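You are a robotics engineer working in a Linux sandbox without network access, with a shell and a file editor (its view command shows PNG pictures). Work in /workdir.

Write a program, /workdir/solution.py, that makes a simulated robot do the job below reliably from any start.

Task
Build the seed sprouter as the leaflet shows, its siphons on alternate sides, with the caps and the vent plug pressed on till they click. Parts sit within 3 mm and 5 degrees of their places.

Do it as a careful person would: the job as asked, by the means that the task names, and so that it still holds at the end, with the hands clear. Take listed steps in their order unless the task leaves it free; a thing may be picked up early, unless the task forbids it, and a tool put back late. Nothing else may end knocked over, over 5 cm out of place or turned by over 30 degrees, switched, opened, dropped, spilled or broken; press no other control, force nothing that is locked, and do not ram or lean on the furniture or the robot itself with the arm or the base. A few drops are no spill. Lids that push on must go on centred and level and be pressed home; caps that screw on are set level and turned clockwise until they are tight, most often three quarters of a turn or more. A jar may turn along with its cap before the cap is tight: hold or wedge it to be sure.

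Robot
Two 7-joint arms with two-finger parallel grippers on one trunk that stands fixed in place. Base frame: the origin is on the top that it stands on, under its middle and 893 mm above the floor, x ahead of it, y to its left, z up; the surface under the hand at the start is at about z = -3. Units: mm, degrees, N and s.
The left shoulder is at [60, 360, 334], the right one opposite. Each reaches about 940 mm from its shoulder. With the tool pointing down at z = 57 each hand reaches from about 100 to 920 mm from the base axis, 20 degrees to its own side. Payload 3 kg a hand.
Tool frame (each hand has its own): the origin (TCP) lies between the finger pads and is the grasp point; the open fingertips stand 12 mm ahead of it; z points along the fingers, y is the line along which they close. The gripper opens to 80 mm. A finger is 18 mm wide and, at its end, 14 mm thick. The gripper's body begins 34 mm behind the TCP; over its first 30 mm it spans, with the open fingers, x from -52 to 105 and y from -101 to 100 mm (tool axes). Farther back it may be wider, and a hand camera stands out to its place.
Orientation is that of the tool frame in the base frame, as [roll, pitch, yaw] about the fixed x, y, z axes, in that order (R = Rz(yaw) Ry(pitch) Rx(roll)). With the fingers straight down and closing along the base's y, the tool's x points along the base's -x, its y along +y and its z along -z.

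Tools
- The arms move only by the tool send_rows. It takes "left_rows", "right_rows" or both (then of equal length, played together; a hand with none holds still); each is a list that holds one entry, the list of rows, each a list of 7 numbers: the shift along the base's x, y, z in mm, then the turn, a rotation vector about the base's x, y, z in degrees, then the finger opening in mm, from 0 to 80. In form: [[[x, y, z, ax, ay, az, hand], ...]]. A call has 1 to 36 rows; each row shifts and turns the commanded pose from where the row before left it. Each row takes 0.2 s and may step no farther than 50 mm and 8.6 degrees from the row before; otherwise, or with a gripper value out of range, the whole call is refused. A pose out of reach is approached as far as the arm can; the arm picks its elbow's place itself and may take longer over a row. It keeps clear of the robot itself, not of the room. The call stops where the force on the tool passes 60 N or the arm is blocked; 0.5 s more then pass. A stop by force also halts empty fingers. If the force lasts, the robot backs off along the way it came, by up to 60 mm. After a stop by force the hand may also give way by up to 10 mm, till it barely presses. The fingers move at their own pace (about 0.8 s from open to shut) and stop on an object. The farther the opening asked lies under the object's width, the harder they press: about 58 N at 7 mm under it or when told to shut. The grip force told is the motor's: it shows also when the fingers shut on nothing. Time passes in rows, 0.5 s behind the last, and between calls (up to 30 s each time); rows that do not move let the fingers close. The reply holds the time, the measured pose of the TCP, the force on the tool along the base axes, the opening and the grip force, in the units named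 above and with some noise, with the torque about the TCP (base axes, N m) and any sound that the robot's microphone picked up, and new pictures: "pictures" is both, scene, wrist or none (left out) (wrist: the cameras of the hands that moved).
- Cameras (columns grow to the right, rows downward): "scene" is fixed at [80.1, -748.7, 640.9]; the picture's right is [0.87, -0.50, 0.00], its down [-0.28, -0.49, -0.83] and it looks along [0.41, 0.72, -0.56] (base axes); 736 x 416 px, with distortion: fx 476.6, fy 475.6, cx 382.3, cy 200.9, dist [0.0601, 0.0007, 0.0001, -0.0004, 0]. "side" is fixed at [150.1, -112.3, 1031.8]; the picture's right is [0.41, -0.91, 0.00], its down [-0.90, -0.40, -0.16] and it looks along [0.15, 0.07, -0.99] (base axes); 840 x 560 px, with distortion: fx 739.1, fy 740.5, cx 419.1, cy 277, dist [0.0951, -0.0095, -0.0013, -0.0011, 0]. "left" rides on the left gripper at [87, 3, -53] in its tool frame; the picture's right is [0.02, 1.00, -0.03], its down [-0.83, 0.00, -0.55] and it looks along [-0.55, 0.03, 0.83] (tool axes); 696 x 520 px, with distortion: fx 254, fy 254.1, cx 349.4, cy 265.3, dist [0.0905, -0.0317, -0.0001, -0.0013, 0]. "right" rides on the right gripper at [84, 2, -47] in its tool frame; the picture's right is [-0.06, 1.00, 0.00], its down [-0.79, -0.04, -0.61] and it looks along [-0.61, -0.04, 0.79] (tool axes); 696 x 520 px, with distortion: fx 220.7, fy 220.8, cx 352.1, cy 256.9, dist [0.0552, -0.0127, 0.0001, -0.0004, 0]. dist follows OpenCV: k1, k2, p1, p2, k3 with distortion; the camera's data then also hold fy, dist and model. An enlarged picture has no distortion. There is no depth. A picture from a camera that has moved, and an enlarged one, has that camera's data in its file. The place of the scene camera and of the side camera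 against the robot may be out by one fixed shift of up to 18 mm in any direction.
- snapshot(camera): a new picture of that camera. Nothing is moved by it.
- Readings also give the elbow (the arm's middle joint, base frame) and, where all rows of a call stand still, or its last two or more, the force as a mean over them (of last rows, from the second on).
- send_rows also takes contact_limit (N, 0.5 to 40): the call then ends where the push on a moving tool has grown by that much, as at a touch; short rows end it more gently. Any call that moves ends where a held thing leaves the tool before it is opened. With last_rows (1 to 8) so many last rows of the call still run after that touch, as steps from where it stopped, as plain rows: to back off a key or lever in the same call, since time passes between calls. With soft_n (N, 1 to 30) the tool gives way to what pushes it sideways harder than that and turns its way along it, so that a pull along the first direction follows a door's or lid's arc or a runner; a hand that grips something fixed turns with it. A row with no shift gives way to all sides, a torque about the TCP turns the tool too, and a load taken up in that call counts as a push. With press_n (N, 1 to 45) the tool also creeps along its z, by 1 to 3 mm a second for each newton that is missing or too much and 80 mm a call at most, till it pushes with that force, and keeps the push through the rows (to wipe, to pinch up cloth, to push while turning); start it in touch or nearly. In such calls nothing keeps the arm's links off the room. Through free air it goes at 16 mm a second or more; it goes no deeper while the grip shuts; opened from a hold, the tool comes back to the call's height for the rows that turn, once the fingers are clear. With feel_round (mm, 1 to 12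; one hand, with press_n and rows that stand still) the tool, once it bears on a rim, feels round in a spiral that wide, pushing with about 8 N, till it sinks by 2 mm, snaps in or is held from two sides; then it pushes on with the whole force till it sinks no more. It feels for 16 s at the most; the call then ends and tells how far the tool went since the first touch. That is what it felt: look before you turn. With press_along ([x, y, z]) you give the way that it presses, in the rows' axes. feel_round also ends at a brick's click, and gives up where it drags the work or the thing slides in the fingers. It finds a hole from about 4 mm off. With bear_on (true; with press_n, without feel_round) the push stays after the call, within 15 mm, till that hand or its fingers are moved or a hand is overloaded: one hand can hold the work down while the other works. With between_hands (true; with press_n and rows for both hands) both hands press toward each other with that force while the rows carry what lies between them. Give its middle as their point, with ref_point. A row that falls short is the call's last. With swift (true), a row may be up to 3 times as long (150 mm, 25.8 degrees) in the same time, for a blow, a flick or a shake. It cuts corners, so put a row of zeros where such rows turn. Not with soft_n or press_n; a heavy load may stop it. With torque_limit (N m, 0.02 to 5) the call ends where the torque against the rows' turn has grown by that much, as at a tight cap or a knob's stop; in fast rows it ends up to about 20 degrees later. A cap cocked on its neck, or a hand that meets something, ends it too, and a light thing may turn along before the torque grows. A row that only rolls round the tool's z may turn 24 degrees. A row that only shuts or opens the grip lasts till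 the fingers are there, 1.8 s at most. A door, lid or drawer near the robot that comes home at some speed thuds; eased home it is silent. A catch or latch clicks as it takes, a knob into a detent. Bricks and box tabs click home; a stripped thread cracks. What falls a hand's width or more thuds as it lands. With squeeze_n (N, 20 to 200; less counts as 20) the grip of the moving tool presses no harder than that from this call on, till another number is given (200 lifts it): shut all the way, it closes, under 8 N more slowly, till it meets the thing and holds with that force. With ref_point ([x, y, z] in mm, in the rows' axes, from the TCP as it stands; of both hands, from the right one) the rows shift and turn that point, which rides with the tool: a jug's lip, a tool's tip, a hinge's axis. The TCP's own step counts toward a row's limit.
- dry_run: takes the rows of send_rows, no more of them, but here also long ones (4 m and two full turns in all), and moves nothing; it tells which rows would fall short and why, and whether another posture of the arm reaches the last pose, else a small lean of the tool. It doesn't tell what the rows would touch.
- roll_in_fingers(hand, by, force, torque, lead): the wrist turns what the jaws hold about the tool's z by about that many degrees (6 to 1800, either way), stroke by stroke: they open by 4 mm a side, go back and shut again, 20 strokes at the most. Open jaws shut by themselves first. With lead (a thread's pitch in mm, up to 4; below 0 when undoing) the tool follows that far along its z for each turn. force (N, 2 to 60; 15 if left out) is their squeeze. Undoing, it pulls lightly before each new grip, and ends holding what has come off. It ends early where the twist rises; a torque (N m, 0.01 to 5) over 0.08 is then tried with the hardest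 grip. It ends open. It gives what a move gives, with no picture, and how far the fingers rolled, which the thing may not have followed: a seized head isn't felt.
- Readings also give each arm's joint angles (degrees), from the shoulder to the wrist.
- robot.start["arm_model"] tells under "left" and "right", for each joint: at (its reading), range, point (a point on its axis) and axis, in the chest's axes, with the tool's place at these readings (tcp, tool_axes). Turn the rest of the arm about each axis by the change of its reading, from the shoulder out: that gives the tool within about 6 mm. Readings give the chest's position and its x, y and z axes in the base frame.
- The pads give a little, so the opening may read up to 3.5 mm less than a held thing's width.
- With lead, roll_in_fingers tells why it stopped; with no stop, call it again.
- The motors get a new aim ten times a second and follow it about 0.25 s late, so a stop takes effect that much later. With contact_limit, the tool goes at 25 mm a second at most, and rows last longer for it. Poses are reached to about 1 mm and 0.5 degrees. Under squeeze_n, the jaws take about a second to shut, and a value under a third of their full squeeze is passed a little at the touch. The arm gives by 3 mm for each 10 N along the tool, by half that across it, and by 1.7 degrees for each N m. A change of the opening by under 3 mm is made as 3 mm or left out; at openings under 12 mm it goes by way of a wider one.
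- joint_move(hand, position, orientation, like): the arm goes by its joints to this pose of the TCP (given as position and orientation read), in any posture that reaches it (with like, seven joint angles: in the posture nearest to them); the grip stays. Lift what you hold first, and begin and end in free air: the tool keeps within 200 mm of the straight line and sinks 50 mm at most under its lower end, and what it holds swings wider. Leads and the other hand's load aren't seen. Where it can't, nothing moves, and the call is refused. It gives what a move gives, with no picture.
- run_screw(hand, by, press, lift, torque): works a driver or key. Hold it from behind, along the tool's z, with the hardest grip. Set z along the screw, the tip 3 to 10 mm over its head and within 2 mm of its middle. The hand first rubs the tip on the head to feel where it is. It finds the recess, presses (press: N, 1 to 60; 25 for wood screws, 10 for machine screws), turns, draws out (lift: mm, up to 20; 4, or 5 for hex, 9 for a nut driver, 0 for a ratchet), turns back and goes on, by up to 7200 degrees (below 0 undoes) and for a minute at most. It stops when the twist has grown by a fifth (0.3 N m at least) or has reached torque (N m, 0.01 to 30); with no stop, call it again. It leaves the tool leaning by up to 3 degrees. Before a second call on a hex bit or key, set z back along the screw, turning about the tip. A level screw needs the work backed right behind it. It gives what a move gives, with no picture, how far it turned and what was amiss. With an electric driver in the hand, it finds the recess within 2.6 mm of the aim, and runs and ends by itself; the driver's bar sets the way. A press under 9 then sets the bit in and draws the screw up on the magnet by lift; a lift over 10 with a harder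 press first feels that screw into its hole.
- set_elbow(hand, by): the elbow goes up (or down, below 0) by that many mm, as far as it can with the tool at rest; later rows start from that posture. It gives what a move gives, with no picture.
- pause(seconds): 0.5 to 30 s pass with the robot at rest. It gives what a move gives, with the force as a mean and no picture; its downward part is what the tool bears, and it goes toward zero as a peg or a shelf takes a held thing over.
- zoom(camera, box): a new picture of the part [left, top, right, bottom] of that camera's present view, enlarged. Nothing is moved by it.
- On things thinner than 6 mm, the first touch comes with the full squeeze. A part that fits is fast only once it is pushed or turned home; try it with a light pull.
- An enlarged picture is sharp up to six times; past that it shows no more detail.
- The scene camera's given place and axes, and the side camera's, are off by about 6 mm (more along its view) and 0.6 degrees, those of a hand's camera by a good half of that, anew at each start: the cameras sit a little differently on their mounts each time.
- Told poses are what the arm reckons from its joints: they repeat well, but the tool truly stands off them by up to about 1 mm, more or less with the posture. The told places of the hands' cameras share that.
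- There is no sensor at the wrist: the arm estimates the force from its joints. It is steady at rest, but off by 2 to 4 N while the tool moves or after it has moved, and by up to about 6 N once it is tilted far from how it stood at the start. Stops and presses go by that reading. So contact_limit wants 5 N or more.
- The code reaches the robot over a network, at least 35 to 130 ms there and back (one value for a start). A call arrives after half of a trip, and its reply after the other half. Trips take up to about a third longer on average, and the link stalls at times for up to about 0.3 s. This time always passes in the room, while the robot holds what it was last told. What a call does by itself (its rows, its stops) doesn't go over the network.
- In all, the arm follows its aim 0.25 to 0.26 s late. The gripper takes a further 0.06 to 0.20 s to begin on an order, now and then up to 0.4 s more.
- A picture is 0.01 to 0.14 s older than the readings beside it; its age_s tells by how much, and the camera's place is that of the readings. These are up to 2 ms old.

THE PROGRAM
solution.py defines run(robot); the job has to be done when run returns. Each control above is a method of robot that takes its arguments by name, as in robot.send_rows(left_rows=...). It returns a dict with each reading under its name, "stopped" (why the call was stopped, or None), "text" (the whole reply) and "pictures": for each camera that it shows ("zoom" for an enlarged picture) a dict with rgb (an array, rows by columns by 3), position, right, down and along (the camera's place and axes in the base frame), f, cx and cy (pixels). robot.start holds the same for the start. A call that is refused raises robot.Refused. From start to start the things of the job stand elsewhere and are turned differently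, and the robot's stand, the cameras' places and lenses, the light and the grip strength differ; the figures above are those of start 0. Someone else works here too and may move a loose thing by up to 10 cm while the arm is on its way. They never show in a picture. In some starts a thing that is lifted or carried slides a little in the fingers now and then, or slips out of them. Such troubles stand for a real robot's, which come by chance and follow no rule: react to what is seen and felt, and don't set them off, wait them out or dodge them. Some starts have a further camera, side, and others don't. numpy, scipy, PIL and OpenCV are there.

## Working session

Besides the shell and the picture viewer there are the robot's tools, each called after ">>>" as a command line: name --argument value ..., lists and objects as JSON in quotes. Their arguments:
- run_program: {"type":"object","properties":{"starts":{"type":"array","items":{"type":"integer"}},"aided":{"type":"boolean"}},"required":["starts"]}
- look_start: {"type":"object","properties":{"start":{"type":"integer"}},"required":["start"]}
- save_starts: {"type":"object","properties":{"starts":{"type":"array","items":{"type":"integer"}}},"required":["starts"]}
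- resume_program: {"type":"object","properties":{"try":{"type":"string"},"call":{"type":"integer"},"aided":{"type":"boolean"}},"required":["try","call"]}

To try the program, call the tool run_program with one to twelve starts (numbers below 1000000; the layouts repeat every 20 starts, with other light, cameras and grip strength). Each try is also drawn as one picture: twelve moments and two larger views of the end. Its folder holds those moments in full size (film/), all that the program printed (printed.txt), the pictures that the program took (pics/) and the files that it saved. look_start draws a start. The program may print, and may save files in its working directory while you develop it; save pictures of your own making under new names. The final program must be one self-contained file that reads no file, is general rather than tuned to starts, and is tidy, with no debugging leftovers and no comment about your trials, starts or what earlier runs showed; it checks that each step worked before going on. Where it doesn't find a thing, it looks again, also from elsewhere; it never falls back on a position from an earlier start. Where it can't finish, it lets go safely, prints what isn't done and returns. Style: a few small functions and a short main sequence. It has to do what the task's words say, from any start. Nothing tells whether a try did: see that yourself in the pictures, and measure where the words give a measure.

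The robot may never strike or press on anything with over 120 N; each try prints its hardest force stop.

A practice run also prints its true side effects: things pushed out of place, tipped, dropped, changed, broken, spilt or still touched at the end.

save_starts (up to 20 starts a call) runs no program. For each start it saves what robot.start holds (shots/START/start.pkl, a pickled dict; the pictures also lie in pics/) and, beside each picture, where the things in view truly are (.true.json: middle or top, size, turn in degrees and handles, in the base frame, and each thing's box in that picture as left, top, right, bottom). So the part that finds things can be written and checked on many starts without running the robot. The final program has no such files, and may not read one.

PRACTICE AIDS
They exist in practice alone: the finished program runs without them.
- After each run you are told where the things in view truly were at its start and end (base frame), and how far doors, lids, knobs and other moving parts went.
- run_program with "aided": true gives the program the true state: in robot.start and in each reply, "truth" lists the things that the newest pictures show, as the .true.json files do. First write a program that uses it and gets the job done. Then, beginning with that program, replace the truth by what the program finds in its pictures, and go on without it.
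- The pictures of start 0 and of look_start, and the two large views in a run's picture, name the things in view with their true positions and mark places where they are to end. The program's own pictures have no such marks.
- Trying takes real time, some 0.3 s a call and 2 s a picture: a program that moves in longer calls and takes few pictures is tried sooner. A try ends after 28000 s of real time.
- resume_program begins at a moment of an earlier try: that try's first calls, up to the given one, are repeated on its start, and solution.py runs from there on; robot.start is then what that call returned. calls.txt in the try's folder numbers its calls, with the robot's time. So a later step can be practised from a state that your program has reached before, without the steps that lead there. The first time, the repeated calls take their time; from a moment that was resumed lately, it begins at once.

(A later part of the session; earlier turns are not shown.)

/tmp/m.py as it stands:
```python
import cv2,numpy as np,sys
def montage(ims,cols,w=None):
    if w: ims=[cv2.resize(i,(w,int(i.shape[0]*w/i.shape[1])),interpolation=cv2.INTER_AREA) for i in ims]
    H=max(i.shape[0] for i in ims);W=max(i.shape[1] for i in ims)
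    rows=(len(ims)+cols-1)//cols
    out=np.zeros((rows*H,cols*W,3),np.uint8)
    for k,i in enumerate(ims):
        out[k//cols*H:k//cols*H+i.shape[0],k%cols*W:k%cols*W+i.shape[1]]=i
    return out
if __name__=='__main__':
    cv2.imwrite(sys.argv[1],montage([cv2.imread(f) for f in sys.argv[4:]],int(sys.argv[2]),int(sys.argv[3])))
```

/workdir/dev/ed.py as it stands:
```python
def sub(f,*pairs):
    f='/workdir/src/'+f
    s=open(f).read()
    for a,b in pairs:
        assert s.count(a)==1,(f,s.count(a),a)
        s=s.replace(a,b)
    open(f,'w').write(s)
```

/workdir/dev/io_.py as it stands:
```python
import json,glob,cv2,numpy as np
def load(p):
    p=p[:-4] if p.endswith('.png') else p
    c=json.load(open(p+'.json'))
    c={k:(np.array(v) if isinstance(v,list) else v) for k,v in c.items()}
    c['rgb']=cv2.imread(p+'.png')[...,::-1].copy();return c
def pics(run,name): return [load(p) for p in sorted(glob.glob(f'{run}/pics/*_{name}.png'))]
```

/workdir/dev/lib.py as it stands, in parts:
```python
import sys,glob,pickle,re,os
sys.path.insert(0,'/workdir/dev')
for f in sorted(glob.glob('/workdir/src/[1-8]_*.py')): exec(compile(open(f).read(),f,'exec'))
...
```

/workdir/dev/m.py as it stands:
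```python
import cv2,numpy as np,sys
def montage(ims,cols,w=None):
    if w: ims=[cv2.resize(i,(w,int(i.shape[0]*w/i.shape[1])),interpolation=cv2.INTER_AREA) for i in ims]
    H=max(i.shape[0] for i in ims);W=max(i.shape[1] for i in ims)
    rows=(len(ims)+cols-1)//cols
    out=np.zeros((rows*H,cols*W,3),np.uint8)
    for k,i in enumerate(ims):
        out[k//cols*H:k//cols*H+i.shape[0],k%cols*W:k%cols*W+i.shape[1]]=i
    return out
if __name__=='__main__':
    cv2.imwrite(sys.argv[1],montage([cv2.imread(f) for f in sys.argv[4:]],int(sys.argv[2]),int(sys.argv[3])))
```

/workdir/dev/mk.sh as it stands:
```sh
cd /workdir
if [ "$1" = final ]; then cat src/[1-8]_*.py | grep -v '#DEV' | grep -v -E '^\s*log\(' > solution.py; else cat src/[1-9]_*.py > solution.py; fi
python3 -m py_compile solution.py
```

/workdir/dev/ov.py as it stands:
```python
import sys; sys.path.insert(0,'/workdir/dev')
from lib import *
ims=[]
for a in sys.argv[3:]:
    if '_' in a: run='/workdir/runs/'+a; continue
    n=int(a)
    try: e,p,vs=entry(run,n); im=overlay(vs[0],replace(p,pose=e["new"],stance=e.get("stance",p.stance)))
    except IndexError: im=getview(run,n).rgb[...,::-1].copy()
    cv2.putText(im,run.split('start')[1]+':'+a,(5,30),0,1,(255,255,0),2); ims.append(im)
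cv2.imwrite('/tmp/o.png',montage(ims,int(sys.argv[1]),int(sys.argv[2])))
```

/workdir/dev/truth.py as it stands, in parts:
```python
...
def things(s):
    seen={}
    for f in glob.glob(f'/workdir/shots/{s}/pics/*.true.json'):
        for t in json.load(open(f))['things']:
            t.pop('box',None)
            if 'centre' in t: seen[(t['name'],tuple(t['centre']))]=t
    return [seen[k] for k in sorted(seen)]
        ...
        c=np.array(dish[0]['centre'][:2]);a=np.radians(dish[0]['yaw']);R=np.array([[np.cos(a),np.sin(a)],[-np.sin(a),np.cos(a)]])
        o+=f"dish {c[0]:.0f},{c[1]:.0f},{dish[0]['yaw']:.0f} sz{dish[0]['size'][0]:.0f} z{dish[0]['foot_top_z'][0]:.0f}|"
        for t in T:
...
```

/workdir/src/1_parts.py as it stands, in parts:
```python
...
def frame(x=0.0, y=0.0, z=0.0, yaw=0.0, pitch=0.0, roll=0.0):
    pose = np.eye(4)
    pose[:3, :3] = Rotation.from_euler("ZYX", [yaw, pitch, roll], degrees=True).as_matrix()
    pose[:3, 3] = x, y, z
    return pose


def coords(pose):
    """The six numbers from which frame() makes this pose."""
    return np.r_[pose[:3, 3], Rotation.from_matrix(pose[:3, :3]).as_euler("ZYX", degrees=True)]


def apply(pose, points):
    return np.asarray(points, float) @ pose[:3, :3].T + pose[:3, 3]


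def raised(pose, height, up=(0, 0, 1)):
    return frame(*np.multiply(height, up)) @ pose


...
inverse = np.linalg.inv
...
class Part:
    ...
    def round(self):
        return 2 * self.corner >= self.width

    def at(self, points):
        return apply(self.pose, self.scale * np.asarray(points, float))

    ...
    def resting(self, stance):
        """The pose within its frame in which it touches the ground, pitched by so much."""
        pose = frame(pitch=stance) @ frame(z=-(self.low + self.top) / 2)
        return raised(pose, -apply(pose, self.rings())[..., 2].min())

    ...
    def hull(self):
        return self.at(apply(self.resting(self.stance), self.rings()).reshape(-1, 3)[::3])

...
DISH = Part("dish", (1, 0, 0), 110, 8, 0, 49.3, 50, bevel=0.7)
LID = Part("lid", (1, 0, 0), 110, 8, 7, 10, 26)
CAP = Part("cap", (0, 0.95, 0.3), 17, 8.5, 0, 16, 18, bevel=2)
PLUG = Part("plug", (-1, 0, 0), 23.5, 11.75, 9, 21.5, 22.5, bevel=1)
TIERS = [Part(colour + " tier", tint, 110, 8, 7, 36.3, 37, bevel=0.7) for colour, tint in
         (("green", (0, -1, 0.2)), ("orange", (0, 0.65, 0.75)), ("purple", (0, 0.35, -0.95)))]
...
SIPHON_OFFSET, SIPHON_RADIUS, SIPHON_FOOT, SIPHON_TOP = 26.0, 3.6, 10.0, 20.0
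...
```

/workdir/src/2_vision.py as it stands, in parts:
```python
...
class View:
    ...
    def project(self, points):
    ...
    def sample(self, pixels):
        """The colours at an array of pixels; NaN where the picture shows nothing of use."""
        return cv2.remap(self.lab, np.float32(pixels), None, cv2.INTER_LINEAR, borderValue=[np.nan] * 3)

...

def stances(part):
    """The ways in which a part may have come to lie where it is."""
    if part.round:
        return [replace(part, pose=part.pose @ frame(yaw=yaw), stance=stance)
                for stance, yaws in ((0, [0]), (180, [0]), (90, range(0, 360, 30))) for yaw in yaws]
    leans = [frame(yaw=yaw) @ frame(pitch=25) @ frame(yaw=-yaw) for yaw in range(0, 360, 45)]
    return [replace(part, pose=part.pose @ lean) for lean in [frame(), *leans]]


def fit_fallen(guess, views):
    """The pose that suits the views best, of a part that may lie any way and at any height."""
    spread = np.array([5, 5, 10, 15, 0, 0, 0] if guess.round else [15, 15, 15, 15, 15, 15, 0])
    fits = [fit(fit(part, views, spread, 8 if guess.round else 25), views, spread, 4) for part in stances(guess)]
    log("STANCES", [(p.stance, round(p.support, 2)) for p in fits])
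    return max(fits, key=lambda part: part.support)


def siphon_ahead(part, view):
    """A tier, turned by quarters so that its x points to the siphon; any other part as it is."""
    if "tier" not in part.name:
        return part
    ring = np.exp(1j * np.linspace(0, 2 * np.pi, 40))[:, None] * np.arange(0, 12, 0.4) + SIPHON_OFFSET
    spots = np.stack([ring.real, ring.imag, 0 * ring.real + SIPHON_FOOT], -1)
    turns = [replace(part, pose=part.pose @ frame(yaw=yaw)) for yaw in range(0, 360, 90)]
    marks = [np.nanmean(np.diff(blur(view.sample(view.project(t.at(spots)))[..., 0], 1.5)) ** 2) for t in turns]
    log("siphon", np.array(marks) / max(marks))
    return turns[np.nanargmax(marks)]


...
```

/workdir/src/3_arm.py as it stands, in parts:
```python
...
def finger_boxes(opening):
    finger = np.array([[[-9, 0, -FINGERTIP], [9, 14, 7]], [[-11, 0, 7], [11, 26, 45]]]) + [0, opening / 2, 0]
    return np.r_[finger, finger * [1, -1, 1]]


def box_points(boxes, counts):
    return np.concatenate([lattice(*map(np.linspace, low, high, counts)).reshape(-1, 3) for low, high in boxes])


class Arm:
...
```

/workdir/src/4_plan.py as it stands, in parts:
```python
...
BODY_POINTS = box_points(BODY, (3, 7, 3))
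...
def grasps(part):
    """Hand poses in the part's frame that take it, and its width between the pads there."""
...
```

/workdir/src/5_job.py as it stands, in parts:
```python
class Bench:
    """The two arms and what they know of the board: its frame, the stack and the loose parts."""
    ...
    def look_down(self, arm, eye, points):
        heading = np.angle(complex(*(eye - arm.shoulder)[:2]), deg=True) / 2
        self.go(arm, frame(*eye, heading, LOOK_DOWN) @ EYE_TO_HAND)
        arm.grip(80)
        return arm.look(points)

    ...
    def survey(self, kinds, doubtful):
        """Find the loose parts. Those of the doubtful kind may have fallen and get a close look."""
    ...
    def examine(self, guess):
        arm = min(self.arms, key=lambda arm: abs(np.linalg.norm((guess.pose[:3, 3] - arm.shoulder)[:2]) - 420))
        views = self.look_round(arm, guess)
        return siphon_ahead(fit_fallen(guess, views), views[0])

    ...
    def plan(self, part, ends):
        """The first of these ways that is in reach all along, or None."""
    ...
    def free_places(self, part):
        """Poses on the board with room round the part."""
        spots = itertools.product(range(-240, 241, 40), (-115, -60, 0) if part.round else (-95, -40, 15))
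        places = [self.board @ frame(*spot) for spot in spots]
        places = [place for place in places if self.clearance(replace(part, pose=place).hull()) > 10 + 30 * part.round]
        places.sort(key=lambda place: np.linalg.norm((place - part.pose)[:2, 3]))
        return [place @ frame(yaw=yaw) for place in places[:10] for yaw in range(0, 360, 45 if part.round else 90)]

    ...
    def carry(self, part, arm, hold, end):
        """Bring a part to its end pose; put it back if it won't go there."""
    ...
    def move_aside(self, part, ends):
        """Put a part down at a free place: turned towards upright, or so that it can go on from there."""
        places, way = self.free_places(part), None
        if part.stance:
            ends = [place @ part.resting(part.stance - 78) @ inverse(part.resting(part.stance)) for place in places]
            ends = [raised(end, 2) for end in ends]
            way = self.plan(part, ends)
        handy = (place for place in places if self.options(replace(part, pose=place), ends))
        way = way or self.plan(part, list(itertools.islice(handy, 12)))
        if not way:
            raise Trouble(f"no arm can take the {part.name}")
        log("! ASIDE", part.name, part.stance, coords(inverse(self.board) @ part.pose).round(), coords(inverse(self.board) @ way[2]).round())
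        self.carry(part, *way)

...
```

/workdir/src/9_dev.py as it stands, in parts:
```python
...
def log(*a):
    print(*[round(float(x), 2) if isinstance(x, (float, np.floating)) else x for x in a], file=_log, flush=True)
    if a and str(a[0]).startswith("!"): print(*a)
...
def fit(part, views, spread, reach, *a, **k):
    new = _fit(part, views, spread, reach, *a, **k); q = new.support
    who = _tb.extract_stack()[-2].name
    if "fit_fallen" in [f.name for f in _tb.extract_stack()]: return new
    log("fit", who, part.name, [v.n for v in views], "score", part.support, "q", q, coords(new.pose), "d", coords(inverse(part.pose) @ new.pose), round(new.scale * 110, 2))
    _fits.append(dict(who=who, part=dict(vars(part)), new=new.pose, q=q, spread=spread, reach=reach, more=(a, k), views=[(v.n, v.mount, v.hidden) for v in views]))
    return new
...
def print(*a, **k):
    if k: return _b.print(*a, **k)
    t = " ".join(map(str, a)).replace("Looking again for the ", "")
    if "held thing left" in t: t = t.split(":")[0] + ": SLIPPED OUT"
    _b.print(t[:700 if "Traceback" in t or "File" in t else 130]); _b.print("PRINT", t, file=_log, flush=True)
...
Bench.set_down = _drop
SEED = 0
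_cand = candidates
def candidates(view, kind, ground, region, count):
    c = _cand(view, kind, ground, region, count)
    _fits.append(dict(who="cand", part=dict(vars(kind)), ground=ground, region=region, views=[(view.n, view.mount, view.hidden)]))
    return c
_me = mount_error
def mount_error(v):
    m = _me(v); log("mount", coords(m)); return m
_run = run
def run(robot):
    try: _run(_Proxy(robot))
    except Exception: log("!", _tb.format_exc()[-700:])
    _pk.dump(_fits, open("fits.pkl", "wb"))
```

>>> run_program --starts '[1,2,3,4]'

```text
start 1: the program ran to its end; ended at 464 s after 287 calls; force stops 0; side effects: none; picture: runs/017_start1/film.png
truly, at the start (base frame, mm): sprouting tier middle [411.0, 169.0, 17.0], turned -82.0 degrees; sprouting tier middle [431.0, 329.0, 17.0], turned 73.0 degrees; sprouting tier middle [368.0, -132.0, 17.0], turned 86.0 degrees; sprouter lid middle [345.0, -268.0, 12.0], turned 178.0 degrees; siphon cap middle [304.0, 231.0, 7.0], turned 39.0 degrees; siphon cap middle [293.0, 187.0, 7.0], turned 126.0 degrees; siphon cap middle [227.0, -118.0, 7.0], turned 8.0 degrees; vent plug middle [211.0, -251.0, 11.0], turned -99.0 degrees; sprouter leaflet middle [594.0, 19.0, 119.0], turned -98.0 degrees; misting bottle middle [355.0, 602.0, 105.0], turned 161.0 degrees; drip dish middle [363.0, 30.0, 23.0], turned -99.0 degrees; sprouter kit board middle [334.0, 35.0, 0.0], turned -99.0 degrees
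truly, at the end (base frame, mm): sprouting tier middle [363.0, 30.0, 59.0], turned -99.0 degrees; sprouting tier middle [431.0, 329.0, 17.0], turned 73.0 degrees; sprouting tier middle [368.0, -132.0, 17.0], turned 86.0 degrees; sprouter lid middle [345.0, -268.0, 12.0], turned 178.0 degrees; siphon cap middle [348.0, 55.0, 58.0], turned 34.0 degrees; siphon cap middle [293.0, 187.0, 7.0], turned 126.0 degrees; siphon cap middle [227.0, -118.0, 7.0], turned 8.0 degrees; vent plug middle [211.0, -251.0, 11.0], turned -99.0 degrees; misting bottle middle [355.0, 602.0, 105.0], turned 161.0 degrees
truly, parts that move: misting bottle trigger turns from 0 (shut) to 20 (open) degrees: -0 at the start, -0 to -0 on the way, -0 at the end
green tier: the green tier is no longer where it was
DROP cap [-22. -19. 100.]
cap: test drop
cap: no arm can take the cap
cap: no arm can take the cap
cap: no arm can take the cap
Not done: the cap could not be fitted. Still to be fitted: cap, orange tier, cap, purple tier, cap, lid, plug.

start 2: the program ran to its end; ended at 395 s after 221 calls; force stops 0; side effects: none; picture: runs/017_start2/film.png
truly, at the start (base frame, mm): sprouting tier middle [346.0, -332.0, 17.0], turned 179.0 degrees; sprouting tier middle [394.0, 84.0, 17.0], turned -76.0 degrees; sprouting tier middle [422.0, 224.0, 17.0], turned 17.0 degrees; sprouter lid middle [355.0, -194.0, 12.0], turned 8.0 degrees; siphon cap middle [273.0, 172.0, 8.0], turned -169.0 degrees; siphon cap middle [262.0, 114.0, 8.0], turned 81.0 degrees; siphon cap middle [210.0, -214.0, 8.0], turned -146.0 degrees; vent plug middle [214.0, -345.0, 12.0], turned 102.0 degrees; sprouter leaflet middle [598.0, -100.0, 119.0], turned -97.0 degrees; drip dish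 middle [352.0, -55.0, 24.0], turned -96.0 degrees
truly, at the end (base frame, mm): sprouting tier middle [353.0, -54.0, 60.0], turned -97.0 degrees; sprouting tier middle [394.0, 84.0, 17.0], turned -76.0 degrees; sprouting tier middle [422.0, 224.0, 17.0], turned 17.0 degrees; sprouter lid middle [355.0, -194.0, 12.0], turned 8.0 degrees; siphon cap middle [287.0, 126.0, 8.0], turned -153.0 degrees; siphon cap middle [262.0, 114.0, 8.0], turned 81.0 degrees; siphon cap middle [210.0, -214.0, 8.0], turned -146.0 degrees; vent plug middle [214.0, -345.0, 12.0], turned 102.0 degrees; misting bottle middle [315.0, 517.0, 105.0], turned 164.0 degrees
truly, parts that move: misting bottle trigger turns from 0 (shut) to 20 (open) degrees: -0 at the start, -0 to -0 on the way, -0 at the end
DROP cap [-173.  -84.   50.]
cap: test drop
cap: no arm can take the cap
cap: no arm can take the cap
cap: no arm can take the cap
Not done: the cap could not be fitted. Still to be fitted: cap, orange tier, cap, purple tier, cap, lid, plug.

start 3: the program ran to its end; ended at 592 s after 318 calls; force stops 0; side effects: sp bell0 was dropped, not set down; picture: runs/017_start3/film.png
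truly, at the start (base frame, mm): sprouting tier middle [432.0, -335.0, 17.0], turned -47.0 degrees; sprouting tier middle [401.0, -187.0, 17.0], turned 113.0 degrees; sprouting tier middle [329.0, 125.0, 17.0], turned 105.0 degrees; sprouter lid middle [297.0, 261.0, 12.0], turned 93.0 degrees; siphon cap middle [191.0, 143.0, 8.0], turned 97.0 degrees; siphon cap middle [213.0, 75.0, 8.0], turned 17.0 degrees; siphon cap middle [278.0, -225.0, 8.0], turned -60.0 degrees; vent plug middle [294.0, -328.0, 10.0], turned -68.0 degrees; sprouter leaflet middle [568.0, -25.0, 118.0], turned -77.0 degrees; drip dish middle [342.0, -36.0, 24.0], turned -77.0 degrees; sprouter kit board middle [314.0, -42.0, 0.0], turned -77.0 degrees
truly, at the end (base frame, mm): sprouting tier middle [342.0, -34.0, 59.0], turned -77.0 degrees; sprouting tier middle [401.0, -187.0, 17.0], turned 113.0 degrees; sprouting tier middle [329.0, 125.0, 17.0], turned 105.0 degrees; sprouter lid middle [297.0, 261.0, 12.0], turned 93.0 degrees; siphon cap middle [275.0, 35.0, 8.0], turned 154.0 degrees; siphon cap middle [213.0, 75.0, 8.0], turned 17.0 degrees; siphon cap middle [278.0, -225.0, 8.0], turned -60.0 degrees; vent plug middle [294.0, -328.0, 10.0], turned -68.0 degrees; misting bottle trigger middle [144.0, 491.0, 175.0], turned to -0.0 degrees (shut 0.0, open 20.0)
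truly, parts that move: misting bottle trigger turns from 0 (shut) to 20 (open) degrees: -0 at the start, -0 to -0 on the way, -0 at the end
DROP cap [-84. -50. 100.]
cap: test drop
cap: no arm can take the cap
cap: no arm can take the cap
cap: no arm can take the cap
Not done: the cap could not be fitted. Still to be fitted: cap, orange tier, cap, purple tier, cap, lid, plug.

start 4: the program ran to its end; ended at 344 s after 205 calls; force stops 0; side effects: none; picture: runs/017_start4/film.png
truly, at the start (base frame, mm): sprouting tier middle [404.0, 180.0, 23.0], turned 90.0 degrees; sprouting tier middle [360.0, -135.0, 23.0], turned -80.0 degrees; sprouting tier middle [431.0, 321.0, 23.0], turned -90.0 degrees; sprouter lid middle [325.0, -285.0, 18.0], turned -102.0 degrees; siphon cap middle [286.0, 225.0, 13.0], turned -23.0 degrees; siphon cap middle [287.0, 168.0, 13.0], turned -132.0 degrees; siphon cap middle [243.0, -119.0, 13.0], turned -86.0 degrees; vent plug middle [207.0, -254.0, 17.0], turned -99.0 degrees; misting bottle trigger middle [371.0, 591.0, 181.0], turned to -0.0 degrees (shut 0.0, open 20.0); sprouter leaflet middle [579.0, 13.0, 127.0], turned -99.0 degrees; misting bottle middle [342.0, 601.0, 111.0], turned 161.0 degrees; drip dish middle [356.0, 29.0, 29.0], turned -99.0 degrees; sprouter kit board middle [327.0, 33.0, 6.0], turned -99.0 degrees
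truly, at the end (base frame, mm): sprouting tier middle [357.0, 27.0, 65.0], turned -99.0 degrees; sprouting tier middle [360.0, -135.0, 23.0], turned -80.0 degrees; sprouting tier middle [431.0, 321.0, 23.0], turned -90.0 degrees; sprouter lid middle [325.0, -285.0, 18.0], turned -102.0 degrees; siphon cap middle [306.0, 182.0, 13.0], turned -45.0 degrees; siphon cap middle [284.0, 167.0, 13.0], turned -131.0 degrees; siphon cap middle [243.0, -119.0, 13.0], turned -86.0 degrees; vent plug middle [207.0, -254.0, 17.0], turned -99.0 degrees; misting bottle middle [342.0, 601.0, 111.0], turned 161.0 degrees
truly, parts that move: misting bottle trigger turns from 0 (shut) to 20 (open) degrees: -0 at the start, -0 to -0 on the way, -0 at the end
DROP cap [-138.  -76.   40.]
cap: test drop
cap: no arm can take the cap
cap: no arm can take the cap
cap: no arm can take the cap
Not done: the cap could not be fitted. Still to be fitted: cap, orange tier, cap, purple tier, cap, lid, plug.
```

```bash
cd /workdir && for s in 1 2 3 4; do echo == $s; awk '/PRINT DROP/{f=1} f&&/^(fit fallen|STANCES)|dry/{print} /no arm/{exit}' runs/017_start$s/log.txt | sed 's/np.float64//g; s/(90, (//g; s/))//g' | cut -c1-200 | awk '/dry/{d++; if(d>2) next} {print} END{print d " dry"}'; done
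```

```text
== 1
STANCES [(0, (0.93, (180, (0.93, 0.52, 0.42, 0.39, 0.39, 0.41, 0.52, 0.52, 0.4, 0.38, 0.39, 0.4, 0.52]
fit fallen cap [170, 172] score 0.86 q 0.93 0 [292.16 187.74  -1.25 -99.97  -0.    -0.  ] d [ 0.02 -0.75  0.2   5.68  0.    0.  ]
STANCES [(0, (0.91, (180, (0.9, 0.52, 0.39, 0.4, 0.37, 0.37, 0.52, 0.4, 0.41, 0.38, 0.4, 0.4, 0.51]
fit fallen cap [174, 176] score 0.79 q 0.91 0 [ 227.13 -117.13   -1.72  -96.      0.      0.  ] d [-0.04 -0.98 -0.28  2.07  0.    0.  ]
STANCES [(0, (0.9, (180, (0.9, 0.39, 0.4, 0.4, 0.4, 0.39, 0.49, 0.41, 0.4, 0.39, 0.38, 0.41, 0.48]
fit fallen cap [190, 192] score 0.82 q 0.9 180 [ 347.58   55.42   49.14 -132.76    0.      0.  ] d [  0.86  -0.76  -7.03 -33.87   0.     0.  ]
 dry
== 2
STANCES [(0, (0.87, (180, (0.87, 0.4, 0.4, 0.4, 0.39, 0.5, 0.5, 0.51, 0.37, 0.38, 0.39, 0.41, 0.52]
fit fallen cap [132, 134] score 0.85 q 0.87 180 [ 287.36  126.3    -3.65 -100.46    0.      0.  ] d [-0.08 -0.19 -2.04 -3.86  0.    0.  ]
STANCES [(0, (0.83, (180, (0.82, 0.5, 0.37, 0.37, 0.36, 0.5, 0.5, 0.5, 0.37, 0.39, 0.37, 0.51, 0.51]
fit fallen cap [138, 140] score 0.8 q 0.83 0 [ 262.76  114.16   -0.39 -110.64   -0.     -0.  ] d [ -0.4   -0.37   1.21 -14.06  -0.    -0.  ]
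STANCES [(0, (0.94, (180, (0.92, 0.35, 0.35, 0.41, 0.37, 0.52, 0.52, 0.52, 0.38, 0.38, 0.38, 0.52, 0.52]
fit fallen cap [144, 146] score 0.96 q 0.94 0 [ 210.7  -213.61   -1.21  -95.25    0.     -0.  ] d [ 0.28 -0.51  0.42  1.21  0.    0.  ]
 dry
== 3
STANCES [(0, (0.88, (180, (0.89, 0.38, 0.41, 0.37, 0.39, 0.5, 0.52, 0.41, 0.37, 0.38, 0.41, 0.5, 0.5]
fit fallen cap [130, 132] score 0.82 q 0.89 180 [212.67  74.65  -3.29 -71.95  -0.    -0.  ] d [ 0.43 -1.07 -2.15  4.52 -0.   -0.  ]
STANCES [(0, (0.91, (180, (0.92, 0.38, 0.38, 0.39, 0.37, 0.52, 0.52, 0.4, 0.39, 0.4, 0.4, 0.52, 0.52]
fit fallen cap [134, 136] score 0.84 q 0.92 180 [ 277.19 -225.55   -2.83  -79.22    0.      0.  ] d [ 0.06 -0.35 -1.64  2.79  0.    0.  ]
STANCES [(0, (0.76, (180, (0.76, 0.37, 0.39, 0.34, 0.39, 0.5, 0.5, 0.41, 0.38, 0.39, 0.37, 0.49, 0.48]
fit fallen cap [150, 152] score 0.74 q 0.76 0 [274.6   34.93  -1.07 -83.8   -0.     0.  ] d [ 0.93 -0.6   0.02 -7.29 -0.    0.  ]
STANCES [(0, (0.16, (180, (0.16, 0.19, 0.16, 0.2, 0.17, 0.14, 0.18, 0.18, 0.15, 0.16, 0.16, 0.14, 0.18]
fit fallen cap [156, 158] score 0.6 q 0.2 90 [273.81  12.33  73.03 -30.23  -0.     0.  ] d [ 0.92 -3.02 16.86 46.46 -0.    0.  ]
STANCES [(0, (0.15, (180, (0.15, 0.28, 0.28, 0.14, 0.24, 0.24, 0.15, 0.27, 0.28, 0.14, 0.2, 0.2, 0.16]
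fit fallen cap [162, 164] score 0.43 q 0.28 90 [ 468.27 -202.18   14.71  -67.22    0.      0.  ] d [ 2.68 -1.61 15.8   9.28  0.    0.  ]
STANCES [(0, (0.23, (180, (0.23, 0.24, 0.24, 0.22, 0.18, 0.22, 0.21, 0.22, 0.21, 0.2, 0.19, 0.2, 0.19]
fit fallen cap [166, 168] score 0.43 q 0.24 90 [ 430.21 -123.88   -0.7   -59.85   -0.      0.  ] d [-1.33 -5.35  0.4  16.66 -0.    0.  ]
STANCES [(0, (0.37, (180, (0.36, 0.38, 0.38, 0.32, 0.32, 0.32, 0.36, 0.36, 0.36, 0.35, 0.35, 0.35, 0.29]
fit fallen cap [170, 172] score 0.38 q 0.38 90 [ 373.5  -248.18   13.91  -66.28    0.      0.  ] d [-1.7  -2.5  15.   10.22  0.    0.  ]
STANCES [(0, (0.14, (180, (0.14, 0.26, 0.26, 0.19, 0.18, 0.19, 0.26, 0.27, 0.29, 0.22, 0.22, 0.22, 0.26]
fit fallen cap [174, 176] score 0.38 q 0.29 90 [ 443.19 -164.56   14.86  112.42    0.     -0.  ] d [  -4.75   -1.22   -9.05 -171.07    0.     -0.  ]
 dry
== 4
STANCES [(0, (0.88, (180, (0.87, 0.49, 0.39, 0.41, 0.4, 0.5, 0.49, 0.5, 0.36, 0.39, 0.4, 0.51, 0.5]
fit fallen cap [130, 132] score 0.93 q 0.88 0 [ 306.22  181.34    4.96 -102.32   -0.      0.  ] d [ 0.06  0.11  0.42 -3.43  0.    0.  ]
STANCES [(0, (0.86, (180, (0.88, 0.5, 0.37, 0.38, 0.38, 0.51, 0.51, 0.51, 0.37, 0.38, 0.39, 0.49, 0.51]
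fit fallen cap [134, 136] score 0.79 q 0.88 180 [284.15 166.59   3.09 -90.2   -0.    -0.  ] d [-0.19  0.03 -1.47  8.06  0.   -0.  ]
STANCES [(0, (0.92, (180, (0.9, 0.52, 0.38, 0.37, 0.38, 0.52, 0.51, 0.52, 0.39, 0.38, 0.4, 0.53, 0.52]
fit fallen cap [138, 140] score 0.89 q 0.92 0 [ 242.94 -119.05    4.91  -93.55    0.     -0.  ] d [ 0.21 -0.71  0.35  5.69 -0.   -0.  ]
 dry
```

```bash
cd /workdir && python3 dev/ov.py 4 400 017_start1 170 190 192 017_start2 132 138 017_start3 150 017_start4 130 134
```

```text
(no output)
```

View /tmp/o.png

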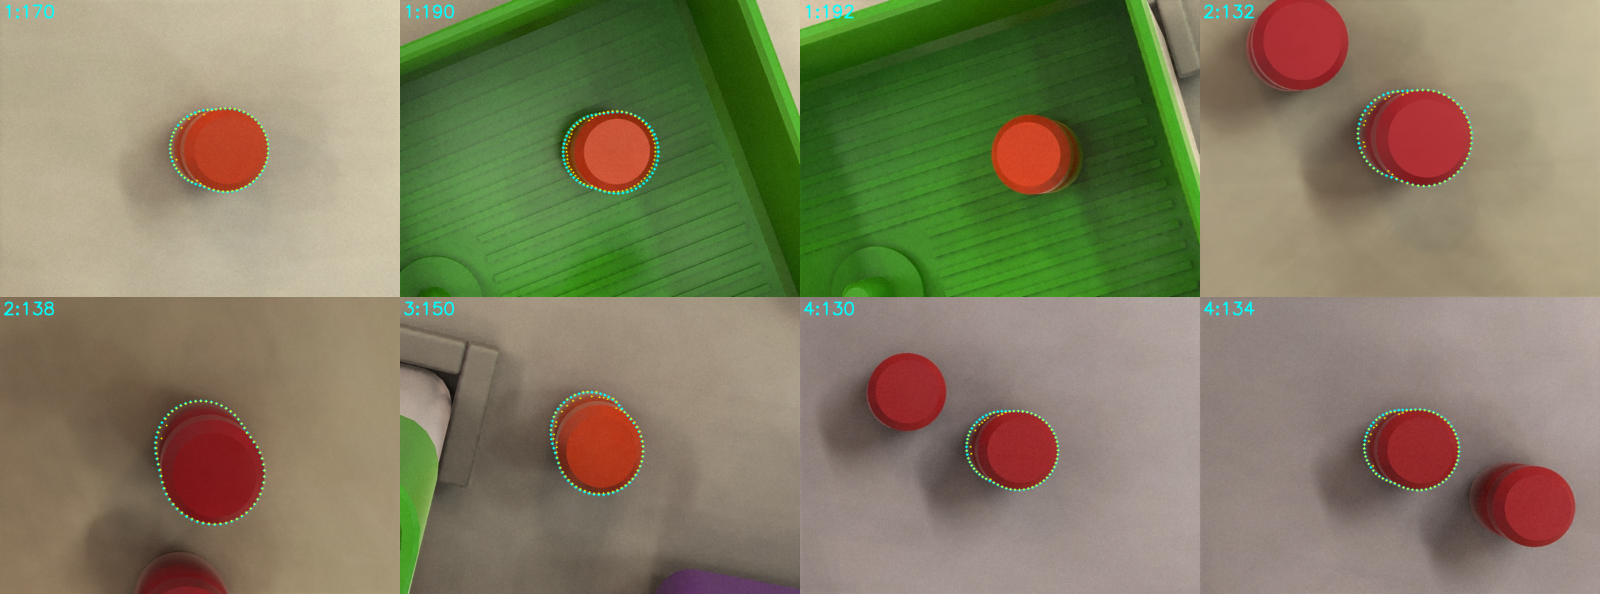

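```bash
cd /workdir && cat > dev/mock.py <<'E'
import sys,time; sys.path.insert(0,'/workdir/dev')
import lib
from lib import *
lib.log=lambda *a:None
def mock(s,placed=1):
    b=Bench.__new__(Bench); b.arms=[]
    for n,side in(('left',1),('right',-1)):
        a=Arm.__new__(Arm); a.name=n;a.side=side;a.shoulder=np.array([60,360*side,334.]);a.opening=80;b.arms.append(a)
    T=things(s); d=[t for t in T if t['name']=='drip dish'][0]; z=d['foot_top_z'][0]
    b.board=frame(*d['centre'][:2],z,d['yaw']); b.scale=1;b.tried=[]
    b.stack=[replace(DISH,pose=b.board)]+[replace(TIERS[0],pose=raised(b.board,43+30*i)) for i in range(min(3,placed))]
    P=lambda n,k:[replace(k,pose=frame(*t['centre'][:2],z,t['yaw'])) for t in T if t['name'].endswith(n)]
    b.loose=P('tier',TIERS[0])[placed:]+P('cap',CAP)[placed:]+(P('lid',LID)+P('plug',PLUG) if placed<4 else [])
    if placed==4: b.stack.append(replace(LID,pose=raised(b.board,133)))
    return b
E
cat > /tmp/t2.py <<'E'
import sys; sys.path.insert(0,'/workdir/dev')
from mock import *
b=mock(4)
for kind in (CAP,PLUG):
  for st in (90,180):
    p=replace(kind,pose=b.board@frame(-138,-76),stance=st)
    pl=b.free_places(p); print(len(pl))
    for turn in (78,70):
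      end=raised(pl[0]@p.resting(st-turn)@inverse(p.resting(st)),2)
      for h in grasps(p)[0]:
        lo=[apply(inverse(b.board)@x@h,pts)[:,2].min() for x in (p.pose,end) for pts in (BODY_POINTS,box_points(finger_boxes(20),(2,2,2)))]
        if min(lo)>-8: print(kind.name,st,turn,coords(h),coords(inverse(pl[0])@end@h),np.array(lo))
E
python3 /tmp/t2.py
```

```text
80
cap 90 78 [ 2.25  0.   17.61  0.   50.    0.  ] [ -8.45  -0.    16.66  -0.   -28.     0.  ] [7.34 3.   4.81 1.84]
cap 90 78 [ 2.65  0.   17.33  0.   54.    0.  ] [ -8.1  -0.   17.   -0.  -24.    0. ] [ 2.3   3.   13.27  2.37]
cap 90 78 [  0.52  -0.    17.82 180.   -28.     0.  ] [ -9.02  -0.    15.01 180.    50.    -0.  ] [5.97 3.   4.75 0.41]
cap 90 70 [ 1.5   0.   17.94  0.   42.    0.  ] [ -8.37  -0.    18.    -0.   -28.    -0.  ] [17.33  3.    6.15  3.18]
cap 90 70 [ 2.25  0.   17.61  0.   50.    0.  ] [ -7.8   -0.    18.59  -0.   -20.    -0.  ] [ 7.34  3.   23.    4.24]
cap 90 70 [ 2.65  0.   17.33  0.   54.    0.  ] [ -7.41  -0.    18.87  -0.   -16.    -0.  ] [ 2.3   3.   31.4   4.86]
cap 90 70 [  0.09  -0.    16.92 180.   -15.     0.  ] [ -7.89  -0.    16.33 180.    55.    -0.  ] [31.47  3.    0.11  2.07]
cap 90 70 [  0.52  -0.    17.82 180.   -28.     0.  ] [ -8.59  -0.    17.04 180.    42.     0.  ] [ 5.97  3.   16.43  2.1 ]
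80
cap 180 78 [ 2.25  0.   17.61  0.   50.    0.  ] [ -7.95   0.    15.75  -0.   -28.     0.  ] [7.34 3.   3.89 0.93]
cap 180 78 [ 2.65  0.   17.33  0.   54.    0.  ] [ -7.6    0.    16.08  -0.   -24.     0.  ] [ 2.3   3.   12.35  1.46]
cap 180 78 [  0.52  -0.    17.82 180.   -28.     0.  ] [ -8.52   0.    14.1  180.    50.    -0.  ] [ 5.97  3.    3.83 -0.51]
cap 180 70 [ 1.5   0.   17.94  0.   42.    0.  ] [ -7.89  -0.    16.84  -0.   -28.    -0.  ] [17.33  3.    4.98  2.02]
cap 180 70 [ 2.25  0.   17.61  0.   50.    0.  ] [ -7.32  -0.    17.43  -0.   -20.    -0.  ] [ 7.34  3.   21.84  3.07]
cap 180 70 [ 2.65  0.   17.33  0.   54.    0.  ] [ -6.93  -0.    17.71  -0.   -16.    -0.  ] [ 2.3   3.   30.24  3.69]
cap 180 70 [  0.09  -0.    16.92 180.   -15.     0.  ] [ -7.41  -0.    15.16 180.    55.    -0.  ] [31.47  3.   -1.05  0.91]
cap 180 70 [  0.52  -0.    17.82 180.   -28.     0.  ] [ -8.11  -0.    15.87 180.    42.     0.  ] [ 5.97  3.   15.26  0.93]
80
plug 90 78 [ 1.5   0.   17.94  0.   42.    0.  ] [ -5.76  -0.    22.6   -0.   -36.     0.  ] [17.33  3.   -5.28  7.6 ]
plug 90 78 [ 2.25  0.   17.61  0.   50.    0.  ] [ -5.28  -0.    23.27  -0.   -28.     0.  ] [ 7.34  3.   11.41  8.44]
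plug 90 78 [ 2.65  0.   17.33  0.   54.    0.  ] [ -4.93  -0.    23.6   -0.   -24.     0.  ] [ 2.3   3.   19.87  8.98]
plug 90 78 [  0.09  -0.    16.92 180.   -15.     0.  ] [ -5.05  -0.    21.01 180.    63.    -0.  ] [31.47  3.   -4.44  7.54]
plug 90 78 [  0.52  -0.    17.82 180.   -28.     0.  ] [ -5.84  -0.    21.62 180.    50.    -0.  ] [ 5.97  3.   11.35  7.01]
plug 90 70 [ 1.5   0.   17.94  0.   42.    0.  ] [ -5.32  -0.    24.34  -0.   -28.    -0.  ] [17.33  3.   12.49  9.52]
plug 90 70 [ 2.25  0.   17.61  0.   50.    0.  ] [ -4.75  -0.    24.93  -0.   -20.    -0.  ] [ 7.34  3.   29.34 10.58]
plug 90 70 [ 2.65  0.   17.33  0.   54.    0.  ] [ -4.36  -0.    25.22  -0.   -16.    -0.  ] [ 2.3   3.   37.74 11.2 ]
plug 90 70 [  0.09  -0.    16.92 180.   -15.     0.  ] [ -4.84  -0.    22.67 180.    55.    -0.  ] [31.47  3.    6.46  8.41]
plug 90 70 [  0.52  -0.    17.82 180.   -28.     0.  ] [ -5.54  -0.    23.38 180.    42.     0.  ] [ 5.97  3.   22.77  8.44]
80
plug 180 78 [ 2.25  0.   17.61  0.   50.    0.  ] [-10.15   0.    19.13  -0.   -28.     0.  ] [7.34 3.   7.28 4.31]
plug 180 78 [ 2.65  0.   17.33  0.   54.    0.  ] [ -9.8    0.    19.47  -0.   -24.     0.  ] [ 2.3   3.   15.73  4.84]
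plug 180 78 [  0.52  -0.    17.82 180.   -28.     0.  ] [-10.72   0.    17.48 180.    50.    -0.  ] [5.97 3.   7.22 2.87]
plug 180 70 [ 1.5   0.   17.94  0.   42.    0.  ] [-10.    -0.    20.23  -0.   -28.    -0.  ] [17.33  3.    8.38  5.41]
plug 180 70 [ 2.25  0.   17.61  0.   50.    0.  ] [ -9.43  -0.    20.82  -0.   -20.    -0.  ] [ 7.34  3.   25.23  6.47]
plug 180 70 [ 2.65  0.   17.33  0.   54.    0.  ] [ -9.04  -0.    21.1   -0.   -16.    -0.  ] [ 2.3   3.   33.63  7.09]
plug 180 70 [  0.09  -0.    16.92 180.   -15.     0.  ] [ -9.53  -0.    18.55 180.    55.    -0.  ] [31.47  3.    2.34  4.3 ]
plug 180 70 [  0.52  -0.    17.82 180.   -28.     0.  ] [-10.23  -0.    19.27 180.    42.     0.  ] [ 5.97  3.   18.66  4.33]
```

```bash
cd /workdir && python3 - <<'E'
import sys; sys.path.insert(0,'/workdir/dev')
from ed import sub
sub('2_vision.py',
('''        return [replace(part, pose=part.pose @ frame(yaw=yaw), stance=stance)
                for stance, yaws in ((0, [0]), (180, [0]), (90, range(0, 360, 30))) for yaw in yaws]
''','''        return [part] + [replace(part, pose=part.pose @ frame(yaw=yaw), stance=90) for yaw in range(0, 360, 30)]
'''),
('''    log("STANCES", [(p.stance, round(p.support, 2)) for p in fits])
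    return max(fits, key=lambda part: part.support)
''','''    part = max(fits, key=lambda part: part.support)
    if part.round and not part.stance:
        face = lightness(views[0], part, 0, part.top, part.width / 2 - 3)
        log("FACE", np.nanmean(face, 0), np.ptp(np.nanmean(face, 0)))
        if np.ptp(np.nanmean(face, 0)) > 4:
            part = fit(replace(part, pose=raised(part.pose, part.low), stance=180), views, spread, 4)
    log("STANCES", np.array([p.support for p in fits]))
    return part
'''),
('''def stances(part):''','''def lightness(view, part, x, z, radius):
    """The picture's lightness over a level disc on the part, by angle and radius."""
    disc = np.exp(1j * np.linspace(0, 2 * np.pi, 40))[:, None] * np.arange(0, radius, 0.4) + x
    return view.sample(view.project(part.at(np.stack([disc.real, disc.imag, 0 * disc.real + z], -1))))[..., 0]


def stances(part):'''),
('''    ring = np.exp(1j * np.linspace(0, 2 * np.pi, 40))[:, None] * np.arange(0, 12, 0.4) + SIPHON_OFFSET
    spots = np.stack([ring.real, ring.imag, 0 * ring.real + SIPHON_FOOT], -1)
''',''),
('view.sample(view.project(t.at(spots)))[..., 0]','lightness(view, t, SIPHON_OFFSET, SIPHON_FOOT, 12)'))
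sub('5_job.py',
('''            ends = [place @ part.resting(part.stance - 78) @ inverse(part.resting(part.stance)) for place in places]
            ends = [raised(end, 2) for end in ends]
''','''            tilted = part.resting(part.stance - (80 if part.name == "plug" else 72))
            ends = [raised(place, 2) @ tilted @ inverse(part.resting(part.stance)) for place in places]
'''))
sub('9_dev.py',('SEED = 0\n','''SEED = 0
TIP = {}
_add = Bench.add
def _tip(s, kinds, side):
    n = TIP.get(len(s.stack), 0)
    if n:
        kind, n = n
        if not s.loose: s.survey(kinds, None)
        part = [p for p in s.loose if p.name == kind][0]
        s.loose.remove(part)
        for i in range(n):
            ends = [raised(place, 3) @ part.resting(part.stance + 68) @ inverse(part.resting(part.stance)) for place in s.free_places(part)]
            way = s.plan(part, ends)
            s.carry(part, *way)
            c = way[2] @ part.resting(part.stance) @ frame(z=(part.low + part.top) / 2)
            guess = replace(part, pose=frame(*c[:2, 3], s.board[2, 3]), stance=0)
            v = s.look_down(way[0], guess.at([0, 0, 260]), replace(guess, scale=8).hull() * [1, 1, 0])
            part = s.examine(candidates(v, guess, guess.pose, [[-38, -38], [38, 38]], 1)[0])
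            print("TIPPED", kind, part.stance, round(part.support, 2), coords(inverse(s.board) @ part.pose).round(), "head", np.degrees(np.arctan2(*(inverse(s.board) @ c)[1::-1, 2])).round())
        s.loose.insert(0, part)
    return _add(s, kinds, side)
Bench.add = _tip
'''))
E
sed -i 's/^SABOTAGE = .*/SABOTAGE = dict()/; s/^TIP = .*/TIP = {2: ("cap", 1), 4: ("cap", 2), 8: ("plug", 2)}/' src/9_dev.py; sh dev/mk.sh
```

```text
(no output)
```

>>> run_program --starts '[1,4]'

```text
start 1: the program ran to its end; ended at 537 s after 303 calls; force stops 0; side effects: none; picture: runs/018_start1/film.png
truly, at the start (base frame, mm): sprouting tier middle [411.0, 169.0, 17.0], turned -82.0 degrees; sprouting tier middle [431.0, 329.0, 17.0], turned 73.0 degrees; sprouting tier middle [368.0, -132.0, 17.0], turned 86.0 degrees; sprouter lid middle [345.0, -268.0, 12.0], turned 178.0 degrees; siphon cap middle [304.0, 231.0, 7.0], turned 39.0 degrees; siphon cap middle [293.0, 187.0, 7.0], turned 126.0 degrees; siphon cap middle [227.0, -118.0, 7.0], turned 8.0 degrees; vent plug middle [211.0, -251.0, 11.0], turned -99.0 degrees; sprouter leaflet middle [594.0, 19.0, 119.0], turned -98.0 degrees; misting bottle middle [355.0, 602.0, 105.0], turned 161.0 degrees; drip dish middle [363.0, 30.0, 23.0], turned -99.0 degrees; sprouter kit board middle [334.0, 35.0, 0.0], turned -99.0 degrees
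truly, at the end (base frame, mm): sprouting tier middle [363.0, 30.0, 59.0], turned -99.0 degrees; sprouting tier middle [363.0, 29.0, 89.0], turned 81.0 degrees; sprouting tier middle [368.0, -132.0, 17.0], turned 86.0 degrees; sprouter lid middle [345.0, -268.0, 12.0], turned 178.0 degrees; siphon cap middle [283.0, 241.0, 7.0], turned 175.0 degrees; siphon cap middle [359.0, 4.0, 60.0], turned 141.0 degrees; siphon cap middle [227.0, -118.0, 7.0], turned 8.0 degrees; vent plug middle [212.0, -251.0, 11.0], turned -99.0 degrees; misting bottle middle [355.0, 602.0, 105.0], turned 161.0 degrees
truly, parts that move: misting bottle trigger turns from 0 (shut) to 20 (open) degrees: -0 at the start, -0 to -0 on the way, -0 at the end
TIPPED cap 90 0.99 [-121.    5.   -0.  134.    0.    0.] head 135.0
! ASIDE cap 90 [-121.    5.   -0.  134.    0.    0.] [ -80. -107.   11.   90.  -72.    0.]
! FELT orange tier [-3.76  6.52 14.36 -0.75 -0.91  0.62] 0 [-1.  -9.3  7.6]
! FELT orange tier [ 0.4   0.8  14.65 -0.39  1.19 -0.18] 0 [-1.1 -0.1  6.6]
orange tier: the orange tier does not go down into its place
TIPPED cap 90 0.92 [-195. -113.   -0.    6.   -0.    0.] head -0.0
! Traceback (most recent call last):
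  File "solution.py", line 971, in run
    try: _run(_Proxy(robot))
         ~~~~^^^^^^^^^^^^^^^
  File "solution.py", line 862, in run
    bench.add(left, siphon_right)
    ~~~~~~~~~^^^^^^^^^^^^^^^^^^^^
  File "solution.py", line 952, in _tip
    s.carry(part, *way)
    ~~~~~~~^^^^^^^^^^^^
TypeError: Value after * must be an iterable, not NoneType

start 4: the program ran to its end; ended at 461 s after 256 calls; force stops 0; side effects: none; picture: runs/018_start4/film.png
truly, at the start (base frame, mm): sprouting tier middle [404.0, 180.0, 23.0], turned 90.0 degrees; sprouting tier middle [360.0, -135.0, 23.0], turned -80.0 degrees; sprouting tier middle [431.0, 321.0, 23.0], turned -90.0 degrees; sprouter lid middle [325.0, -285.0, 18.0], turned -102.0 degrees; siphon cap middle [286.0, 225.0, 13.0], turned -23.0 degrees; siphon cap middle [287.0, 168.0, 13.0], turned -132.0 degrees; siphon cap middle [243.0, -119.0, 13.0], turned -86.0 degrees; vent plug middle [207.0, -254.0, 17.0], turned -99.0 degrees; misting bottle trigger middle [371.0, 591.0, 181.0], turned to -0.0 degrees (shut 0.0, open 20.0); sprouter leaflet middle [579.0, 13.0, 127.0], turned -99.0 degrees; misting bottle middle [342.0, 601.0, 111.0], turned 161.0 degrees; drip dish middle [356.0, 29.0, 29.0], turned -99.0 degrees; sprouter kit board middle [327.0, 33.0, 6.0], turned -99.0 degrees
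truly, at the end (base frame, mm): sprouting tier middle [356.0, 29.0, 65.0], turned -99.0 degrees; sprouting tier middle [357.0, 29.0, 95.0], turned 82.0 degrees; sprouting tier middle [427.0, 267.0, 23.0], turned -90.0 degrees; sprouter lid middle [325.0, -285.0, 18.0], turned -102.0 degrees; siphon cap middle [353.0, 4.0, 66.0], turned 74.0 degrees; siphon cap middle [270.0, 242.0, 13.0], turned 177.0 degrees; siphon cap middle [243.0, -119.0, 13.0], turned -86.0 degrees; vent plug middle [207.0, -254.0, 17.0], turned -99.0 degrees; drip dish middle [356.0, 29.0, 29.0], turned -99.0 degrees; sprouter kit board middle [327.0, 33.0, 6.0], turned -99.0 degrees; misting bottle middle [342.0, 601.0, 111.0], turned 161.0 degrees; sprouter leaflet middle [579.0, 13.0, 127.0], turned -99.0 degrees
truly, parts that move: misting bottle trigger turns from 0 (shut) to 20 (open) degrees: -0 at the start, -0 to -0 on the way, -0 at the end
TIPPED cap 90 0.93 [-122.   -2.    0. -180.   -0.    0.] head 180.0
! ASIDE cap 90 [-122.   -2.    0. -180.   -0.    0.] [-200.  -52.   11.   90.  -72.    0.]
TIPPED cap 90 0.97 [-197. -118.   -1.   -1.   -0.   -0.] head -0.0
! Traceback (most recent call last):
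  File "solution.py", line 971, in run
    try: _run(_Proxy(robot))
         ~~~~^^^^^^^^^^^^^^^
  File "solution.py", line 862, in run
    bench.add(left, siphon_right)
    ~~~~~~~~~^^^^^^^^^^^^^^^^^^^^
  File "solution.py", line 952, in _tip
    s.carry(part, *way)
    ~~~~~~~^^^^^^^^^^^^
TypeError: Value after * must be an iterable, not NoneType
```

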